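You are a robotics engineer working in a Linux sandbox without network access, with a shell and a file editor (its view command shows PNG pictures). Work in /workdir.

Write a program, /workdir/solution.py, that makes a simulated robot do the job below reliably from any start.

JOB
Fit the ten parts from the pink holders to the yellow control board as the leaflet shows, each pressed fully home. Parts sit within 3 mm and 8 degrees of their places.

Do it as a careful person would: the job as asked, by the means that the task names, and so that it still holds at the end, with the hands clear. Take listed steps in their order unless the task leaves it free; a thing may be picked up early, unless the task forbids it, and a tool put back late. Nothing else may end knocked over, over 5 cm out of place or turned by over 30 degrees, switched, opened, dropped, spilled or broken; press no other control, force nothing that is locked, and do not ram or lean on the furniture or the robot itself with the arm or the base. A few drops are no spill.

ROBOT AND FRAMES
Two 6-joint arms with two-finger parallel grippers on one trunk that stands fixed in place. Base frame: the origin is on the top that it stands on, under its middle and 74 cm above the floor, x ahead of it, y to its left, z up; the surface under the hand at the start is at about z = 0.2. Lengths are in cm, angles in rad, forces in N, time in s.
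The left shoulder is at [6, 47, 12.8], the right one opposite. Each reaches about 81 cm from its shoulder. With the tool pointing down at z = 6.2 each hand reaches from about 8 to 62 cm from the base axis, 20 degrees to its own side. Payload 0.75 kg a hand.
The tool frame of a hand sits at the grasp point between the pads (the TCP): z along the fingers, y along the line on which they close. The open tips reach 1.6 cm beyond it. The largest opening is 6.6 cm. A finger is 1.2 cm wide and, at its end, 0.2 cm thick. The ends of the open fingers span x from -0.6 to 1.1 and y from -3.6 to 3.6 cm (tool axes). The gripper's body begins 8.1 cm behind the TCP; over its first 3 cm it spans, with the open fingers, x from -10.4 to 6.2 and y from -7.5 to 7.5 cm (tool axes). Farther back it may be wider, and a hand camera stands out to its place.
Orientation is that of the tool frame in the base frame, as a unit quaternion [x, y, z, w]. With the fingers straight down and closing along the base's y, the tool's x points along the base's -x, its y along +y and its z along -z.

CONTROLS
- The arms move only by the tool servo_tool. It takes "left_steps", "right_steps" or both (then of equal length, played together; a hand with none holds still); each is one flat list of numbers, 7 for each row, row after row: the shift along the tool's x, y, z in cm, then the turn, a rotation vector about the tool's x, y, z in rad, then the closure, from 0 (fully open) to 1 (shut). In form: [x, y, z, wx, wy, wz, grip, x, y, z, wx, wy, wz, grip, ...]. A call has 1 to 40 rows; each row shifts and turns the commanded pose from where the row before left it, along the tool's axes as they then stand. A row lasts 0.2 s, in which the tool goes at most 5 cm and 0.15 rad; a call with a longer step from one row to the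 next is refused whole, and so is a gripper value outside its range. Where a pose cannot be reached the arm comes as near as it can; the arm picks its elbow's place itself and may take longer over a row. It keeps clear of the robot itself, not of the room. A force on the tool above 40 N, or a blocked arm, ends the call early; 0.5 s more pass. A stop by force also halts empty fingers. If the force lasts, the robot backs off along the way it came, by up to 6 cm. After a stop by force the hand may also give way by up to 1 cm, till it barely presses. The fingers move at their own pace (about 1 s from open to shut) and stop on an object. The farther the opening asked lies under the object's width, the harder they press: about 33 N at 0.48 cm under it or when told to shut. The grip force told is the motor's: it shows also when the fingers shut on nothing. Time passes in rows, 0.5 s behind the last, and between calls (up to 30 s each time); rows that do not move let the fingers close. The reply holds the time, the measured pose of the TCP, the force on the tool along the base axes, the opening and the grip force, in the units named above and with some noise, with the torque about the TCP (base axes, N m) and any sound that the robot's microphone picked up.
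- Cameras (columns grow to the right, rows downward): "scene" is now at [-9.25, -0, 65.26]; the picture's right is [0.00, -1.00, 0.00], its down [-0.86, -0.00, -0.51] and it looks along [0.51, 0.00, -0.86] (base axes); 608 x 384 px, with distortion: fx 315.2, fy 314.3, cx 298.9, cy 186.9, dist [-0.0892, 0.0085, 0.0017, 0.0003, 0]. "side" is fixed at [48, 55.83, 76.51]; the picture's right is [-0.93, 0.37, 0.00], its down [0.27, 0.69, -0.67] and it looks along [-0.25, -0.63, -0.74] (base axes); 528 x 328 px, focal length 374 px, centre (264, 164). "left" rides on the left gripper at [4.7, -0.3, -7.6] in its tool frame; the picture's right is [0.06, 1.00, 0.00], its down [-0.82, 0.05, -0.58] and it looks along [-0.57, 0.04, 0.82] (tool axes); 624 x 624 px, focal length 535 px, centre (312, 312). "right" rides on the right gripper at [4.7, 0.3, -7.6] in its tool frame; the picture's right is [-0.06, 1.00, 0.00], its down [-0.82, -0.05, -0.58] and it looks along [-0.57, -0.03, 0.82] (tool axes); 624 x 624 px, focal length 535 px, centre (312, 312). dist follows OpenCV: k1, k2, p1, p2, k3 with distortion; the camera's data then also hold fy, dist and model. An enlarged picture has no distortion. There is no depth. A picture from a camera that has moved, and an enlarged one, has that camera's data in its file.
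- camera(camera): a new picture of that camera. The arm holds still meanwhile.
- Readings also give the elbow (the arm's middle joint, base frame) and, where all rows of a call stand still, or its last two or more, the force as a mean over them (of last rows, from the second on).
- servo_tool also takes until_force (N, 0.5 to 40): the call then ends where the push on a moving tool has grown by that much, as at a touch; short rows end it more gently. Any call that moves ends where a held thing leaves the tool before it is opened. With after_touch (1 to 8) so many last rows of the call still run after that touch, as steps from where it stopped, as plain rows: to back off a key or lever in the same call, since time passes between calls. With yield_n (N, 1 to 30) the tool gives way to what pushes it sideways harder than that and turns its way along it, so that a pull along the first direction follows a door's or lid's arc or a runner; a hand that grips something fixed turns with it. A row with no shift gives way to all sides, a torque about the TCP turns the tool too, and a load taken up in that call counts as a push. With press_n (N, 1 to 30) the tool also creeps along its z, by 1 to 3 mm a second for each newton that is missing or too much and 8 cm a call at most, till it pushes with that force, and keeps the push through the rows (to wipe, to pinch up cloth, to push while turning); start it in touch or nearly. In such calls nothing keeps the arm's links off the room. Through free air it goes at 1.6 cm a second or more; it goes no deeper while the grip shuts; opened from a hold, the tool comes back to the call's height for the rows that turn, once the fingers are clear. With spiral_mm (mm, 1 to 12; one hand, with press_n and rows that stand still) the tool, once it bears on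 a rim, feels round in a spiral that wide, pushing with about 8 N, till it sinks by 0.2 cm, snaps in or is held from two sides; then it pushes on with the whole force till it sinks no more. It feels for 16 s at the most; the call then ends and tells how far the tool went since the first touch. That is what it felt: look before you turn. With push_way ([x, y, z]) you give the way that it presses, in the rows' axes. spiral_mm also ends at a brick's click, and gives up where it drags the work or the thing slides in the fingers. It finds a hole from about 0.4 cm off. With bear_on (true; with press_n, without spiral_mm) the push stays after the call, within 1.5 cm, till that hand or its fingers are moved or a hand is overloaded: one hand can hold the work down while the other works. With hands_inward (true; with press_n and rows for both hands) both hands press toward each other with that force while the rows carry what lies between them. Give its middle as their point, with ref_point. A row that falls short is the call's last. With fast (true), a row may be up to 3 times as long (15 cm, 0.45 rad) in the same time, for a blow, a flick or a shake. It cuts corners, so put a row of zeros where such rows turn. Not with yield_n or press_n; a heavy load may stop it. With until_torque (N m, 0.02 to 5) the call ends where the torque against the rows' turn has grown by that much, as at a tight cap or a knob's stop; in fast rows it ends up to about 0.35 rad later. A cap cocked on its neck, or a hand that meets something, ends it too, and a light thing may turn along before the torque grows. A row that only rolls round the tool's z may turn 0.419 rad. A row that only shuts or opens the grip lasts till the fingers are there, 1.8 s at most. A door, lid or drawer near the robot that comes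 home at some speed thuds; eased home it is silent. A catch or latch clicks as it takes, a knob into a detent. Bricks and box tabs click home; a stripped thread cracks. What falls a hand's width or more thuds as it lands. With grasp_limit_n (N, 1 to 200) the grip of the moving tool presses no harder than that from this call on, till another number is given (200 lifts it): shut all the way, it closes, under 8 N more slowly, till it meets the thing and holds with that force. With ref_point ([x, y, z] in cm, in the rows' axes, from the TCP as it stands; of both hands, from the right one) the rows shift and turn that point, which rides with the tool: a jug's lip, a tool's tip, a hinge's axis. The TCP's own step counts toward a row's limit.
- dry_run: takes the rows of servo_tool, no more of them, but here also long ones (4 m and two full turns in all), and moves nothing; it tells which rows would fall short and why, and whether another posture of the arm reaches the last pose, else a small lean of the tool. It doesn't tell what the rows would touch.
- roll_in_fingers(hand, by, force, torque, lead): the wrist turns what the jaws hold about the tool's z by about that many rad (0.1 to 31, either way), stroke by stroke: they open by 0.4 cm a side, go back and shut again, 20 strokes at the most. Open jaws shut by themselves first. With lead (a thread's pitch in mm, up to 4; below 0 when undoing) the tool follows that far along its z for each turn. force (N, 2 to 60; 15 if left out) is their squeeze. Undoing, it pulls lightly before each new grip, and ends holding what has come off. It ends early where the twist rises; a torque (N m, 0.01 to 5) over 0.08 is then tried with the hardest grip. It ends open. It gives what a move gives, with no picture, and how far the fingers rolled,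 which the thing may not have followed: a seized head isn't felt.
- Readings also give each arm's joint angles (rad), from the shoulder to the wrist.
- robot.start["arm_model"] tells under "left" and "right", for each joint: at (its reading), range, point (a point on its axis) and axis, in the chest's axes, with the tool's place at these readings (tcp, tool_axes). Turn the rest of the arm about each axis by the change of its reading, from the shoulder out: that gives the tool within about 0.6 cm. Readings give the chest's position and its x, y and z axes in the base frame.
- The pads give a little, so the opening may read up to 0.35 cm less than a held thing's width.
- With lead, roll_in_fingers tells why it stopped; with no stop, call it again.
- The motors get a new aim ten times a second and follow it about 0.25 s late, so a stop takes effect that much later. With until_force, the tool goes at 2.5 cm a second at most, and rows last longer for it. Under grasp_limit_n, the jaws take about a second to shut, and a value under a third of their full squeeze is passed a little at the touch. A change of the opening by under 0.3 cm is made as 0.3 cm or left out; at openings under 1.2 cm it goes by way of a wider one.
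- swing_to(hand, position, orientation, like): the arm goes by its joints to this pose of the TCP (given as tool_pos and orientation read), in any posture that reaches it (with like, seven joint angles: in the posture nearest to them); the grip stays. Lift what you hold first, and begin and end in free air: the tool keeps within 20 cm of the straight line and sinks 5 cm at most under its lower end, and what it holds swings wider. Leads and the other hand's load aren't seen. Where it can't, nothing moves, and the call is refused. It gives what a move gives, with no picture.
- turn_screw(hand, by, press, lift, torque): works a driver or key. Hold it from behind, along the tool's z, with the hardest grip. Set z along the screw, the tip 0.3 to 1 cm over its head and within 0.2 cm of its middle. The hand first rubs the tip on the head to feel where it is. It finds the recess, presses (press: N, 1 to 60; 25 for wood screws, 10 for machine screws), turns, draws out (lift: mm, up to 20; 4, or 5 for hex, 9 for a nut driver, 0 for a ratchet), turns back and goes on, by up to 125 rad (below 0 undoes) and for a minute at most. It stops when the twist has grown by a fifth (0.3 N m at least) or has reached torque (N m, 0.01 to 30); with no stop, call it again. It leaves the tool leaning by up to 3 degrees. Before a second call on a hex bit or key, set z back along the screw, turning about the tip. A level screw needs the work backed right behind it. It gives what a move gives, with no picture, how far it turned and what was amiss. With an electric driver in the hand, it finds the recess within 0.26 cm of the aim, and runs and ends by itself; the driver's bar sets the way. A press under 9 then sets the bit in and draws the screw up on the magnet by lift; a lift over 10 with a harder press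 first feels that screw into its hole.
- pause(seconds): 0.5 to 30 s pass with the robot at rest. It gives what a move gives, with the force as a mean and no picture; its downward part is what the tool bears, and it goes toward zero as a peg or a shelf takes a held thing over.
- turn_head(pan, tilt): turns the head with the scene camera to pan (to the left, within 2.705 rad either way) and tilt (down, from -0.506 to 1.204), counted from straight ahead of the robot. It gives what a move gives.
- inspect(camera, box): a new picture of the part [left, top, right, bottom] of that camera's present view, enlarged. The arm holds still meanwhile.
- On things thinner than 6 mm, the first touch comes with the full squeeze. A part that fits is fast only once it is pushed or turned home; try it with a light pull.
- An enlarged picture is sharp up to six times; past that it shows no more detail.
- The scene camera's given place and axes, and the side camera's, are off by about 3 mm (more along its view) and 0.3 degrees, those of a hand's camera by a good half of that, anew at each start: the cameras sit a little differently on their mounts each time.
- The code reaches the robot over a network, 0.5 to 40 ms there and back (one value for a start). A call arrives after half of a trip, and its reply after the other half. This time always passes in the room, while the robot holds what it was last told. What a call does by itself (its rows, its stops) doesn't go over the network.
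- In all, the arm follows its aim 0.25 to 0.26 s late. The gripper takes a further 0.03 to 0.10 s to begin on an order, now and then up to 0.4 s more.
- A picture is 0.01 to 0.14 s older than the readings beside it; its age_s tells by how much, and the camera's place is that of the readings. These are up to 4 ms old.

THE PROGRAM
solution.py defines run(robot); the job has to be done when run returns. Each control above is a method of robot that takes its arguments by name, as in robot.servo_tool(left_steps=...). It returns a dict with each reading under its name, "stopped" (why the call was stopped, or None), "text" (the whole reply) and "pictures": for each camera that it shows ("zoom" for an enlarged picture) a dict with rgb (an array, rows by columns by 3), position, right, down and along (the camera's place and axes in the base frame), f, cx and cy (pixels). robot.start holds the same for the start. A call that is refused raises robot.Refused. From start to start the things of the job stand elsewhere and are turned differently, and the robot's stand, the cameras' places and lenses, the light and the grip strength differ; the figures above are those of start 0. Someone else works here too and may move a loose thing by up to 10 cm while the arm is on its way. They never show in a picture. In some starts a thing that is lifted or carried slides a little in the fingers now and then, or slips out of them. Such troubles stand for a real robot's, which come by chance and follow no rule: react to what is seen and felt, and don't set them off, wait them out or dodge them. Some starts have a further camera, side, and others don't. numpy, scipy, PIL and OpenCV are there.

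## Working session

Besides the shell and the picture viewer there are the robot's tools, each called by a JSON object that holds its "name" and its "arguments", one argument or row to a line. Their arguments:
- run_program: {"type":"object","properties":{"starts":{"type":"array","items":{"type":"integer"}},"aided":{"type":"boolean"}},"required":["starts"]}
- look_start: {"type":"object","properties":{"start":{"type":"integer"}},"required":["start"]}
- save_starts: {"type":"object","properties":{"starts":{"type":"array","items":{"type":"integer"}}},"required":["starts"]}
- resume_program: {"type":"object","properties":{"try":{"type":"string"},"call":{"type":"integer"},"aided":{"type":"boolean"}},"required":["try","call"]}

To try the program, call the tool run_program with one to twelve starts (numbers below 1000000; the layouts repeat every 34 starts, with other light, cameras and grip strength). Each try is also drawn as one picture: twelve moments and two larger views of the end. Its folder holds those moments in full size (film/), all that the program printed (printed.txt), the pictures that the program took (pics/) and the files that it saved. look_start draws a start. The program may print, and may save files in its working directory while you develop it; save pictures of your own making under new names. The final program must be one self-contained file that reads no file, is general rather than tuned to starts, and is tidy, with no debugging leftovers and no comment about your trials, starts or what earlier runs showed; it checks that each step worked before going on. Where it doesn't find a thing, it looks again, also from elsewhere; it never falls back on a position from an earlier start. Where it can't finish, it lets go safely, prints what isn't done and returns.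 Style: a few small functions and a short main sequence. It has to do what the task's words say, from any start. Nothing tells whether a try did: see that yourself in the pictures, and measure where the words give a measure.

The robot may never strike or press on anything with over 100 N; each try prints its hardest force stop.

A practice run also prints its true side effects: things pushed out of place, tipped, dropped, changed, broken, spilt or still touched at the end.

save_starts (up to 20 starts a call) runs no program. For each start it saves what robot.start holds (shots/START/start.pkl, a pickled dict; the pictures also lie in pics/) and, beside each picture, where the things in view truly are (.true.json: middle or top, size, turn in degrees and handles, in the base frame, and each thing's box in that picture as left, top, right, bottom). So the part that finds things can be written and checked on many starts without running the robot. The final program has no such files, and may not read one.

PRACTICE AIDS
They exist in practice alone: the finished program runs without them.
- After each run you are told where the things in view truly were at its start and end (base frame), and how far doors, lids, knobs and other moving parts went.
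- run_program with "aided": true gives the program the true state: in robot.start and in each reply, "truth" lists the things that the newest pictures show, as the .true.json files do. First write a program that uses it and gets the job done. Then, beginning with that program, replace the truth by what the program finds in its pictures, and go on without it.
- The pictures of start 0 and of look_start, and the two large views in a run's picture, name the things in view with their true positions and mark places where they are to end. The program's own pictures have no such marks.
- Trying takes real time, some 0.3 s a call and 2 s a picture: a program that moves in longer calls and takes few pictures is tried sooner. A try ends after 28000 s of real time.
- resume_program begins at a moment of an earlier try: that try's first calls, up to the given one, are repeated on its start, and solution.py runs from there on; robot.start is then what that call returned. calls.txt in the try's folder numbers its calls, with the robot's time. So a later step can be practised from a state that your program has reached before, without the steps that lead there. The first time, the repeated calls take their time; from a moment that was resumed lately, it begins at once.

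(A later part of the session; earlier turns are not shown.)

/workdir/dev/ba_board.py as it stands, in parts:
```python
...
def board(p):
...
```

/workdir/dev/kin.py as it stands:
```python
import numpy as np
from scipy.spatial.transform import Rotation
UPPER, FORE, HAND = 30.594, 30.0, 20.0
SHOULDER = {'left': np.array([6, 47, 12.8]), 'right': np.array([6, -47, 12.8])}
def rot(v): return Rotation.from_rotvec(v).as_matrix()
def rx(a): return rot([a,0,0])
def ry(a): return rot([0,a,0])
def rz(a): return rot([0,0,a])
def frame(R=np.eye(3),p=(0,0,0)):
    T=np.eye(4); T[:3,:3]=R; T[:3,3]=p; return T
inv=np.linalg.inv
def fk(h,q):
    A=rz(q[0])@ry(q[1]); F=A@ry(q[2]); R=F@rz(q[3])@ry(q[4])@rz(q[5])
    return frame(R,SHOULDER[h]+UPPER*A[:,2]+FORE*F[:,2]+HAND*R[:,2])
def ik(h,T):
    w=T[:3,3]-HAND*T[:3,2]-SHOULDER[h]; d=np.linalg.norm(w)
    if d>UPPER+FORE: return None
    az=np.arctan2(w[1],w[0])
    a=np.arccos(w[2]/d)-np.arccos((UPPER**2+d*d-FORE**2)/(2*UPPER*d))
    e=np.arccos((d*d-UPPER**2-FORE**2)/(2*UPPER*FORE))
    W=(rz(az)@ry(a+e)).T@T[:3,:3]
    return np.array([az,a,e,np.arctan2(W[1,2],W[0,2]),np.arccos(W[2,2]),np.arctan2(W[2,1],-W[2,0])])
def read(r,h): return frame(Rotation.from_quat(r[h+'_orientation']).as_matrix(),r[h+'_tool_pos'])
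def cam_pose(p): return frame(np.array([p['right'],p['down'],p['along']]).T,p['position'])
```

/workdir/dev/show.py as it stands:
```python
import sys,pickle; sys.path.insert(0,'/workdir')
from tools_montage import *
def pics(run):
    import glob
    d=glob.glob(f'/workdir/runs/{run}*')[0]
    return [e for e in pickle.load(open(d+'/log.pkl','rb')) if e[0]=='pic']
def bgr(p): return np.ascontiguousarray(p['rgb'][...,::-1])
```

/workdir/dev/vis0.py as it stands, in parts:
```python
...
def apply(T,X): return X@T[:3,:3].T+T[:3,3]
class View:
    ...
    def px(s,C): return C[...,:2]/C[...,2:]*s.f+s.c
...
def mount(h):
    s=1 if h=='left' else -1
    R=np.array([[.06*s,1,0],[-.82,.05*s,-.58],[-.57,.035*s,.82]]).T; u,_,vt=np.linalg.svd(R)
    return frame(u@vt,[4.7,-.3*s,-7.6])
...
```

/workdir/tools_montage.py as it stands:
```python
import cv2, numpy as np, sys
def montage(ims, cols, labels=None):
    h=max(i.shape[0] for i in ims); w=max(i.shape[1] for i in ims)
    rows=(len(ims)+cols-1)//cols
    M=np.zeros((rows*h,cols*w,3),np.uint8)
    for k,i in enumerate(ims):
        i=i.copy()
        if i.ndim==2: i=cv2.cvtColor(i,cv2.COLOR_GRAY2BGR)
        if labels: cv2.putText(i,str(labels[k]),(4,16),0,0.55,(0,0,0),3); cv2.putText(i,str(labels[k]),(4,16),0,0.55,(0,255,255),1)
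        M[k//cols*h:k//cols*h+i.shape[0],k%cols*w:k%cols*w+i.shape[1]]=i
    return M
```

View /workdir/tmp/a.png

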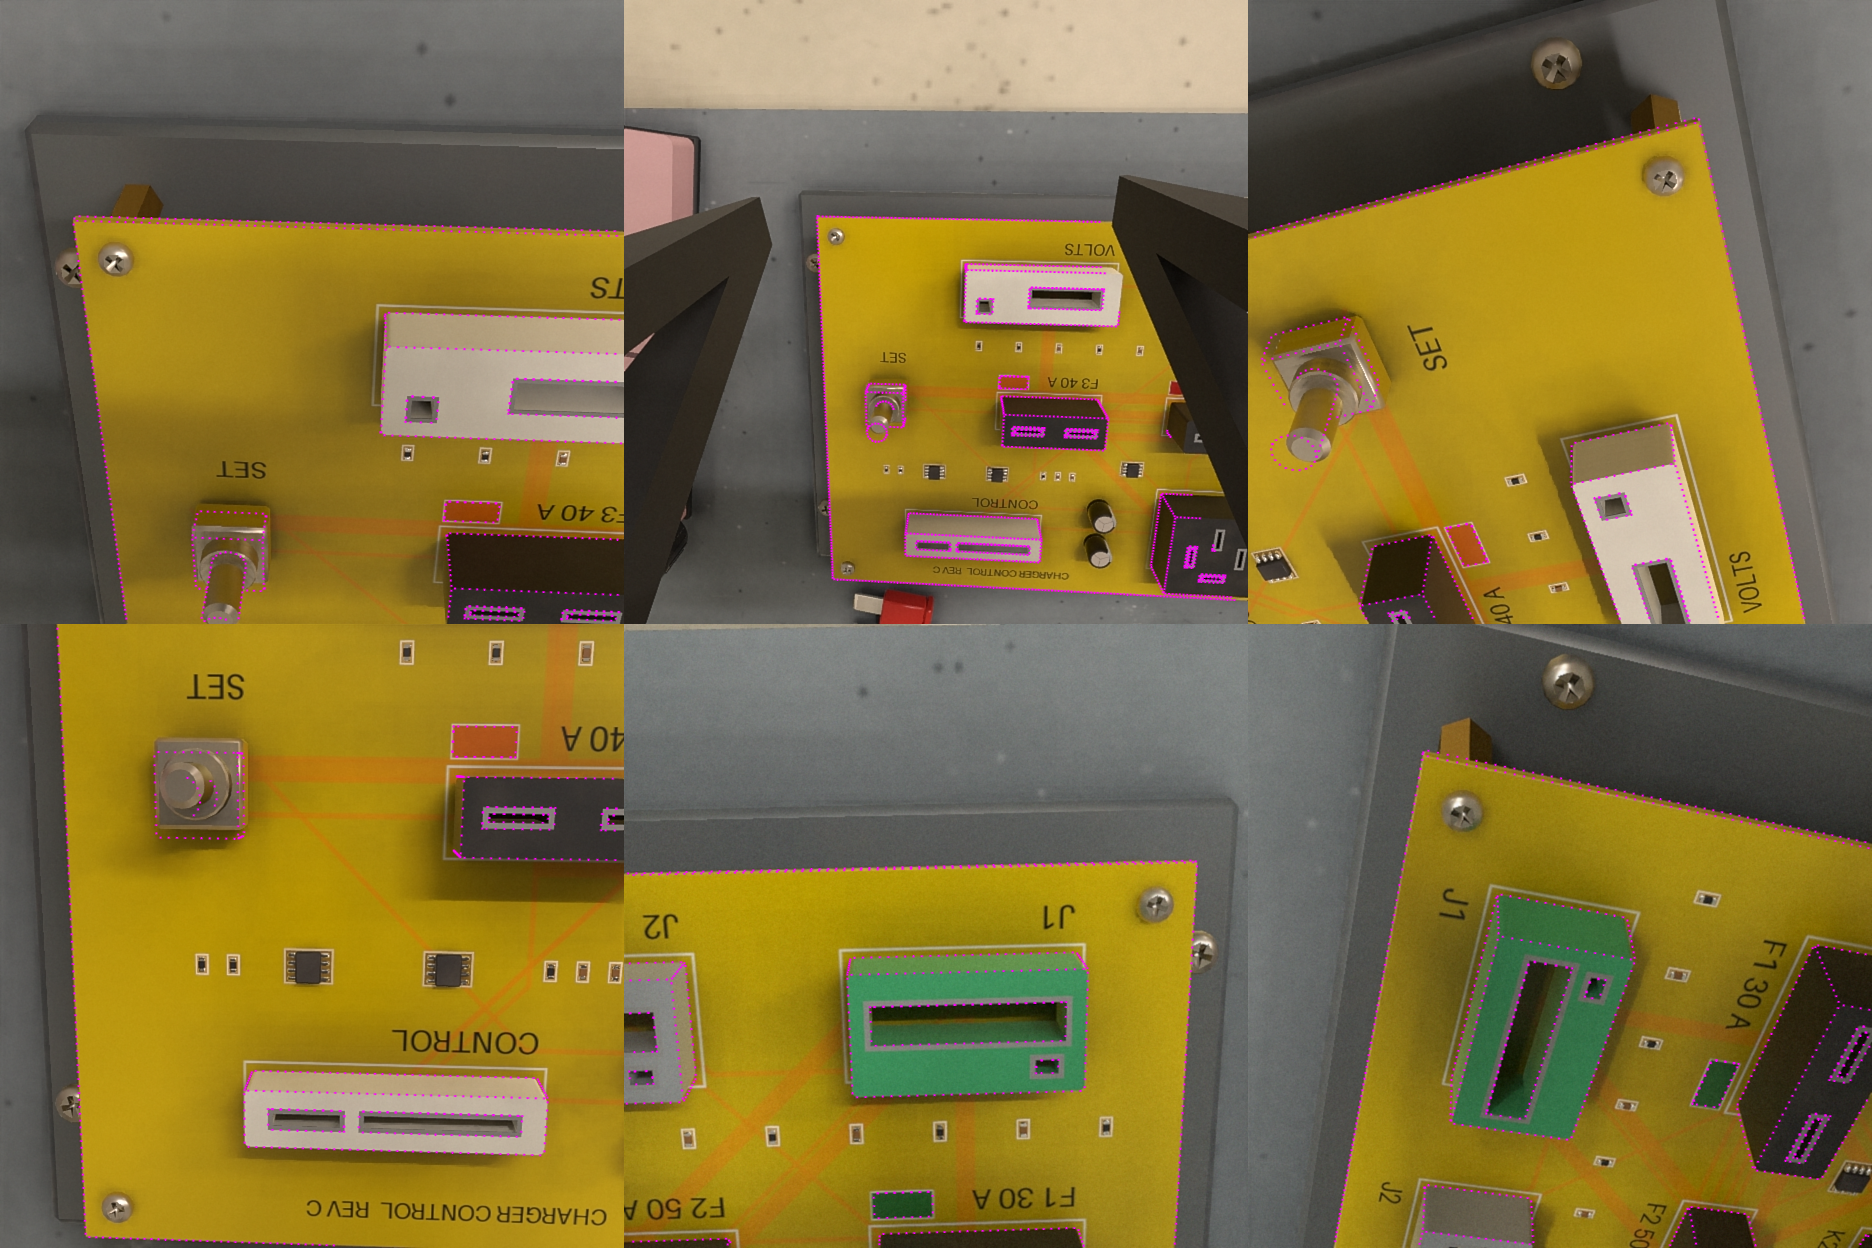

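```bash
cd /workdir
python3 - <<'E'
import sys; sys.path.insert(0,'/workdir/dev')
from ba_board import *
p,L=pickle.load(open('tmp/ba.pkl','rb'))
for c,tag,r,cp,T in L[:4]: print(c,T[:3,3],np.degrees(Rotation.from_matrix(T[:3,:3]).as_rotvec()))
TB=frame(p=[27.5,-1.9,2.7])
for k,(c,tag,r,cp,T) in enumerate(L[4:]):
    if tag!='board' : continue
    tool=read(r,c); true=TB@inv(T)@tool; E=inv(tool)@true
    T2=L[5+k][4]; E2=inv(true)@TB@inv(T2)@tool
    q=ik(c,tool); dq=(ik(c,true)-q)*1000
    print(c[0],q,'dp',true[:3,3]-tool[:3,3],'rot',np.round(np.degrees(Rotation.from_matrix(E[:3,:3]).as_rotvec()),1),'dq',dq.round(0),'z',E2[:3,3])
print(inv(read(r,c))@cp, mount(c))
E
```

```text
scene [27.57 -1.83  2.42] [0.1  0.22 0.32]
scene [27.56 -1.84  2.43] [0.03 0.25 0.3 ]
scene [27.55 -1.83  2.44] [0.   0.24 0.3 ]
side [27.21 -2.2   3.11] [-0.08  0.26  0.08]
r [ 1.28  0.42  1.54 -0.    1.19  1.28] dp [ 0.99 -0.52  0.08] rot [ 2.6 -0.9 -3.6] dq [-13.  16. -25. -31.  46. -66.] z [-0.01 -0.   -0.03]
r [1.08 0.54 1.35 0.31 1.43 1.  ] dp [ 0.85 -0.61 -0.02] rot [ 2.9 -0.4 -3.2] dq [ -9.  22. -35. -37.  54. -57.] z [0.   0.05 0.01]
r [ 1.14  0.29  1.76  0.02  1.02 -0.16] dp [ 0.89 -0.45 -0.01] rot [ 1.1  2.4 -3.9] dq [-12.  21. -30. -31.  47. -64.] z [-0.02 -0.   -0.02]
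r [ 1.06  0.5   1.42 -0.01  1.22 -1.73] dp [ 0.79 -0.38  0.06] rot [-2.5  1.2 -3.6] dq [ -7.  25. -39. -30.  52. -60.] z [-0. -0.  0.]
r [1.11 0.52 1.4  0.   1.24 1.1 ] dp [ 0.86 -0.53  0.07] rot [ 2.7 -0.5 -3.6] dq [ -9.  20. -32. -32.  49. -62.] z [ 0.   -0.   -0.01]
r [0.94 0.67 1.14 0.28 1.54 0.9 ] dp [ 0.75 -0.54  0.02] rot [ 3.  0. -3.] dq [ -6.  29. -48. -34.  60. -53.] z [-0.   -0.   -0.01]
r [ 0.96  0.4   1.6   0.03  1.07 -0.34] dp [ 0.76 -0.41 -0.01] rot [ 0.7  2.6 -3.9] dq [ -8.  25. -38. -31.  51. -60.] z [-0.   -0.   -0.01]
r [ 0.93  0.63  1.22 -0.01  1.29 -1.87] dp [ 0.65 -0.34  0.02] rot [-2.6  0.9 -3.5] dq [ -2.  30. -48. -31.  56. -56.] z [-0.01  0.01 -0.02]
r [ 1.31  0.64  1.23 -0.    1.3   1.31] dp [ 0.97 -0.54  0.09] rot [ 2.6 -1.  -3.5] dq [-10.  16. -29. -31.  51. -63.] z [-0.01 -0.03 -0.02]
r [1.14 0.72 1.06 0.31 1.52 1.1 ] dp [ 0.87 -0.61 -0.01] rot [ 2.9 -0.6 -3. ] dq [ -8.  23. -40. -35.  58. -54.] z [0.   0.01 0.01]
r [ 1.2   0.46  1.52  0.    1.08 -0.09] dp [ 0.9  -0.44 -0.02] rot [ 1.3  2.4 -3.8] dq [-11.  20. -31. -31.  49. -63.] z [-0.   -0.01  0.  ]
r [ 1.13  0.67  1.15 -0.02  1.32 -1.66] dp [ 0.72 -0.36  0.05] rot [-2.4  1.3 -3.4] dq [ -5.  26. -44. -29.  56. -59.] z [ 0.01 -0.    0.  ]
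r [1.16 0.7  1.1  0.   1.35 1.16] dp [ 0.87 -0.54  0.06] rot [ 2.7 -0.7 -3.4] dq [ -8.  21. -36. -31.  52. -61.] z [0.   0.01 0.01]
r [1.01 0.87 0.81 0.29 1.66 1.01] dp [ 0.8  -0.56 -0.  ] rot [ 2.9 -0.2 -2.8] dq [ -6.  36. -64. -32.  70. -51.] z [0.01 0.01 0.01]
r [ 1.04  0.55  1.37  0.02  1.14 -0.25] dp [ 0.79 -0.41 -0.03] rot [ 0.9  2.6 -3.7] dq [ -8.  26. -41. -30.  54. -61.] z [-0.    0.01 -0.  ]
r [ 1.    0.81  0.92 -0.01  1.42 -1.79] dp [ 0.68 -0.35  0.04] rot [-2.5  1.2 -3.3] dq [ -2.  34. -60. -32.  63. -57.] z [-0.03  0.02  0.02]
l [-1.29  0.52  1.39 -0.    1.24 -1.29] dp [ 0.69 -0.47 -0.76] rot [-0.8 -3.5  5.1] dq [-16.  25. -11.  66. -19.  51.] z [-0.02 -0.   -0.  ]
l [-1.11  0.63  1.22 -0.31  1.46 -1.05] dp [ 0.48 -0.18 -1.21] rot [-1.9 -3.4  4.3] dq [-20.  22.  -7.  64. -23.  52.] z [ 0.   -0.01 -0.01]
l [-1.17  0.37  1.65 -0.01  1.04  0.12] dp [ 0.69 -0.61 -0.7 ] rot [-3.3  0.2  5.8] dq [-19.  32. -18.  69. -18.  46.] z [0.   0.   0.01]
l [-1.09  0.58  1.3   0.01  1.26  1.7 ] dp [ 0.53 -0.52 -0.76] rot [0.2 3.6 5.1] dq [-22.  27. -14.  66. -17.  46.] z [0.   0.   0.01]
l [-1.14  0.6   1.26 -0.    1.29 -1.14] dp [ 0.68 -0.41 -0.79] rot [-1.3 -3.4  5. ] dq [-17.  25. -12.  66. -18.  50.] z [ 0. -0.  0.]
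l [-0.98  0.77  0.98 -0.29  1.6  -0.96] dp [ 0.43 -0.21 -1.14] rot [-2.2 -3.2  3.8] dq [-21.  22. -12.  63. -18.  51.] z [-0.   -0.01 -0.  ]
l [-1.    0.47  1.5  -0.03  1.1   0.3 ] dp [ 0.64 -0.49 -0.72] rot [-3.3  0.7  5.6] dq [-21.  29. -17.  68. -18.  46.] z [-0.   -0.    0.01]
l [-0.96  0.71  1.08  0.01  1.35  1.83] dp [ 0.5  -0.42 -0.77] rot [0.6 3.7 4.8] dq [-22.  23. -11.  67. -19.  45.] z [-0.02 -0.01  0.02]
l [-1.32  0.72  1.07 -0.01  1.36 -1.32] dp [ 0.63 -0.49 -0.85] rot [-0.7 -3.6  4.7] dq [-16.  26. -15.  66. -16.  52.] z [-0.01  0.01 -0.02]
l [-1.16  0.83  0.86 -0.32  1.59 -1.15] dp [ 0.41 -0.26 -1.29] rot [-1.6 -3.5  3.8] dq [-19.  23. -10.  65. -20.  52.] z [-0.   -0.   -0.01]
l [-1.22  0.54  1.39 -0.    1.13  0.06] dp [ 0.16 -0.12 -0.06] rot [-3.8 -0.8  2.3] dq [-27.  -4.  12.  76. -24. -20.] z [-0.06  0.08  0.11]
l [-1.15  0.77  0.98  0.01  1.39  1.64] dp [ 0.48 -0.54 -0.8 ] rot [-0.   3.7  4.7] dq [-20.  28. -19.  65. -14.  49.] z [0.   0.   0.01]
l [-1.18  0.8   0.92 -0.    1.42 -1.18] dp [ 0.61 -0.44 -0.83] rot [-1.2 -3.5  4.5] dq [-17.  27. -19.  65. -13.  51.] z [0.   0.01 0.01]
l [-1.03  1.01  0.55 -0.3   1.76 -1.07] dp [ 0.39 -0.32 -1.21] rot [-1.8 -3.3  3.2] dq [-19.  27. -23.  64. -11.  51.] z [0.01 0.   0.  ]
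l [-1.07  0.64  1.24 -0.02  1.19  0.22] dp [ 0.19  0.32 -0.04] rot [-5.5 -2.2  0.3] dq [-31. -41.  73. 100. -87. -67.] z [-0.05  0.01 -0.1 ]
l [-1.03  0.91  0.72  0.01  1.5   1.77] dp [ 0.45 -0.49 -0.8 ] rot [0.4 3.7 4.3] dq [-22.  28. -22.  66. -12.  48.] z [-0.02 -0.03  0.03]
[[ 0.06 -0.82 -0.58  4.72]
 [ 1.    0.05  0.03 -0.31]
 [ 0.   -0.58  0.82 -7.66]
 [ 0.    0.    0.    1.  ]] [[ 0.06 -0.82 -0.57  4.7 ]
 [ 1.    0.05  0.03 -0.3 ]
 [-0.   -0.57  0.82 -7.6 ]
 [ 0.    0.    0.    1.  ]]
```

```bash
cd /workdir
python3 - <<'E'
import sys; sys.path.insert(0,'/workdir/dev')
from show import *
from vis0 import *
runs=['007_start0']+[f'008_start{i}/' for i in range(1,13)]
def crops(name):
    out=[];lab=[]
    for k,r in enumerate(runs):
        P=pics(r); th=[t for t in P[0][4] if any(w in t['name'] for w in('relay','fuse','terminal','card','display','knob'))]
        for e,t in zip(P[7:],th):
            if name in e[2]:
                v=View(e[3]); u=v.px(apply(inv(v.pose),np.array(t['centre'])))
                out.append(cv2.resize(cv2.getRectSubPix(bgr(e[3]),(140,140),tuple(map(float,u))),None,fx=1.6,fy=1.6,interpolation=cv2.INTER_CUBIC)); lab.append(f"{k} t{t['tilt']} y{t['yaw']:.0f}")
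    return out,lab
ims=[];labs=[]
for n,m in(('green term',8),('grey term',13),('display',13),('knob',8),('relay',6)):
    a,b=crops(n); ims+=a[:m]; labs+=b[:m]
cv2.imwrite('tmp/a.png',montage(ims,8,labs))
E
```

```text
Traceback (most recent call last):
  File "<stdin>", line 16, in <module>
  File "<stdin>", line 8, in crops
  File "/workdir/dev/show.py", line 6, in pics
    return [e for e in pickle.load(open(d+'/log.pkl','rb')) if e[0]=='pic']
                                   ~~~~^^^^^^^^^^^^^^^^^^^
FileNotFoundError: [Errno 2] No such file or directory: '/workdir/runs/008_start1/film/log.pkl'
```

View /workdir/tmp/a.png

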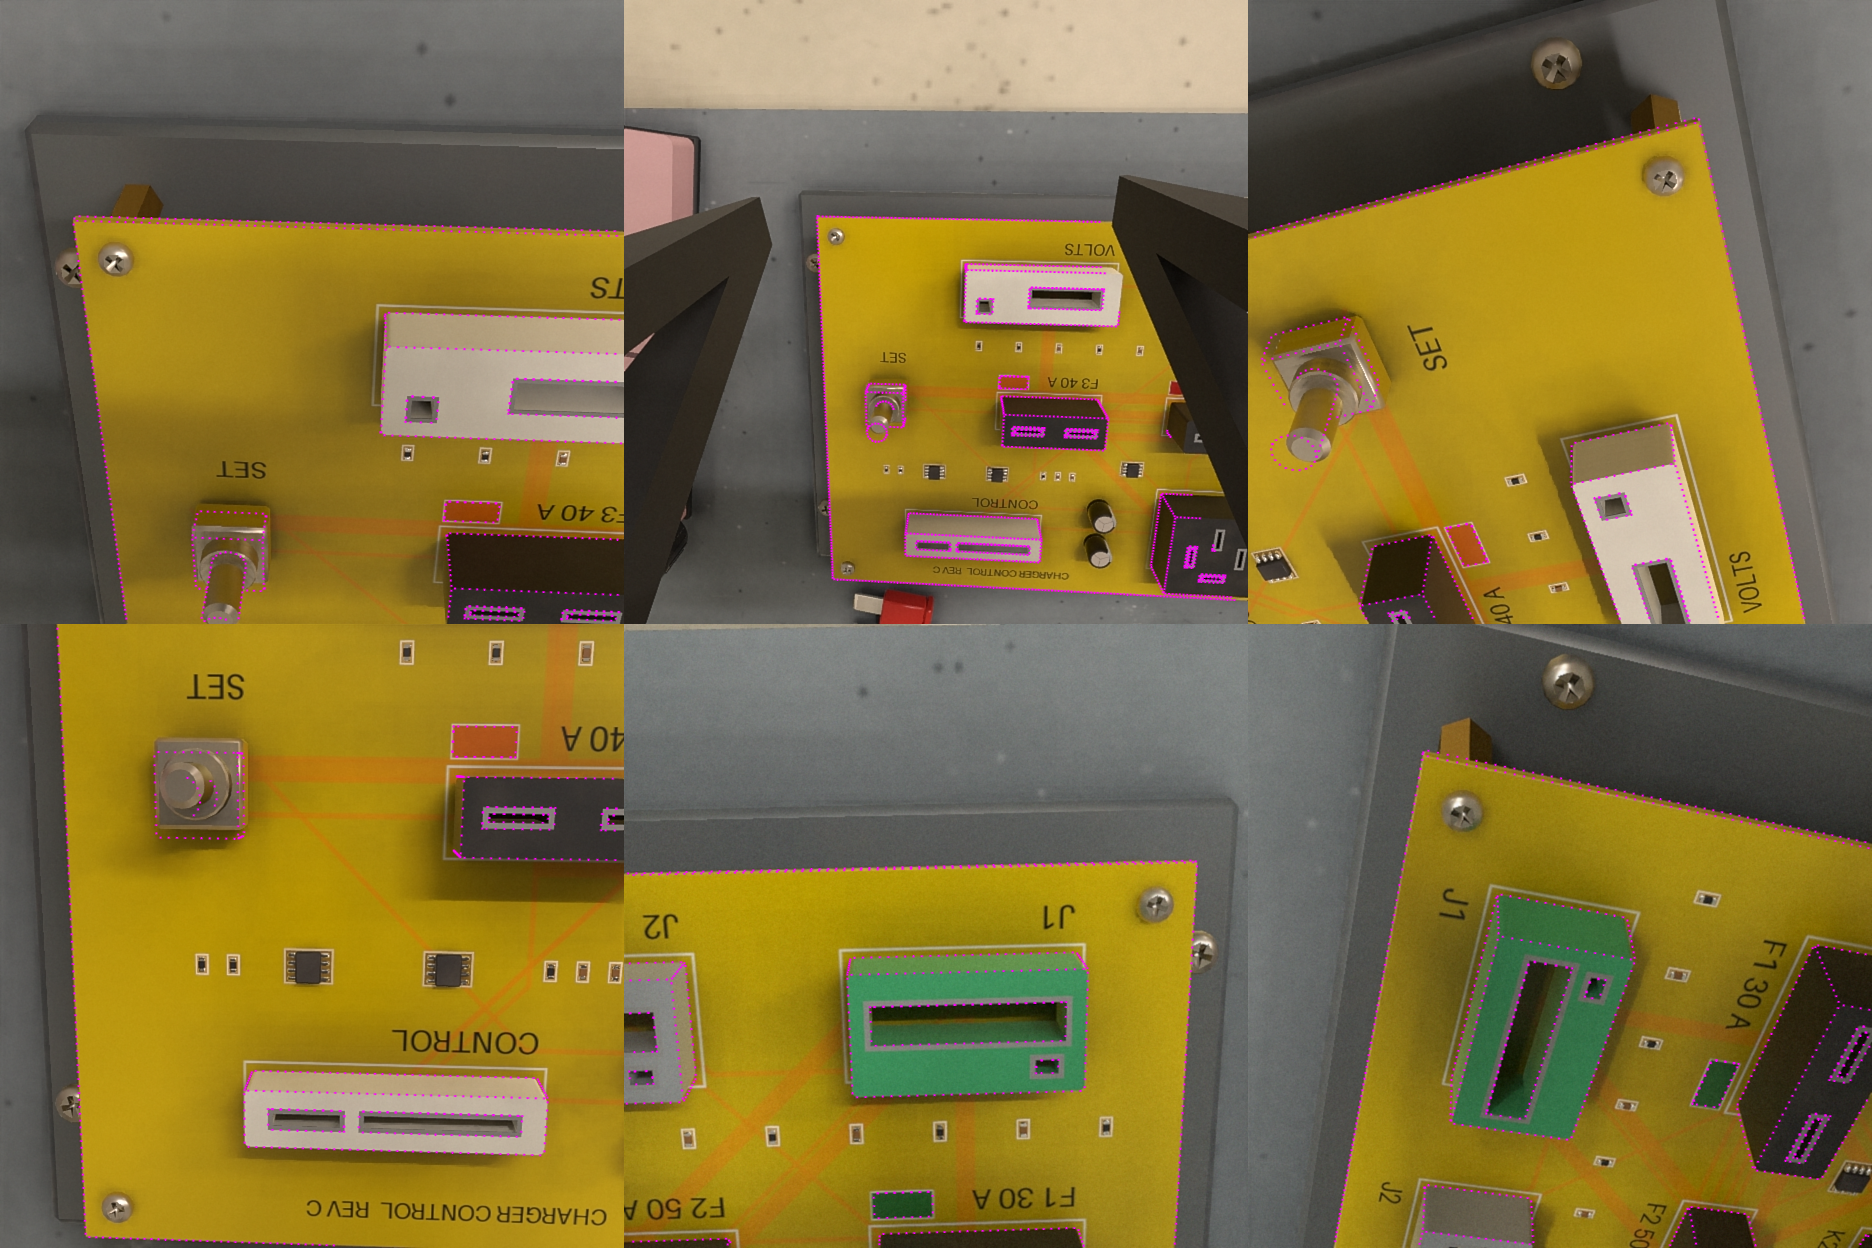

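```bash
cd /workdir; cat > dev/show.py <<'E'
import sys,pickle,glob,os; sys.path.insert(0,'/workdir')
from tools_montage import *
def rundir(run):
    d='/workdir/runs/'+run
    return d if os.path.isdir(d) else sorted(glob.glob(d+'*'))[0]
def pics(run):
    return [e for e in pickle.load(open(rundir(run)+'/log.pkl','rb')) if e[0]=='pic']
def bgr(p): return np.ascontiguousarray(p['rgb'][...,::-1])
E
cat > dev/crops.py <<'E'
import sys; sys.path.insert(0,'/workdir/dev')
from show import *
from vis0 import *
runs=['007_start0']+[f'008_start{i}' for i in range(1,13)]
def samples(name):
    for k,r in enumerate(runs):
        P=pics(r); th=[t for t in P[0][4] if any(w in t['name'] for w in('relay','fuse','terminal','card','display','knob'))]
        for e,t in zip(P[7:],th):
            if name in e[2]: yield k,e[3],t
if __name__=='__main__':
    ims=[];labs=[]
    for n,m in(('green term',8),('grey term',13),('display',13),('knob',8),('relay',6)):
        for k,p,t in list(samples(n))[:m]:
            v=View(p); u=v.px(apply(inv(v.pose),np.array(t['centre'])))
            ims.append(cv2.resize(cv2.getRectSubPix(bgr(p),(140,140),tuple(map(float,u))),None,fx=1.6,fy=1.6,interpolation=cv2.INTER_CUBIC)); labs.append(f"{k} t{t['tilt']} y{t['yaw']:.0f}")
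    cv2.imwrite('/workdir/tmp/crops.png',montage(ims,8,labs))
E
python3 dev/crops.py
```

```text
(no output)
```

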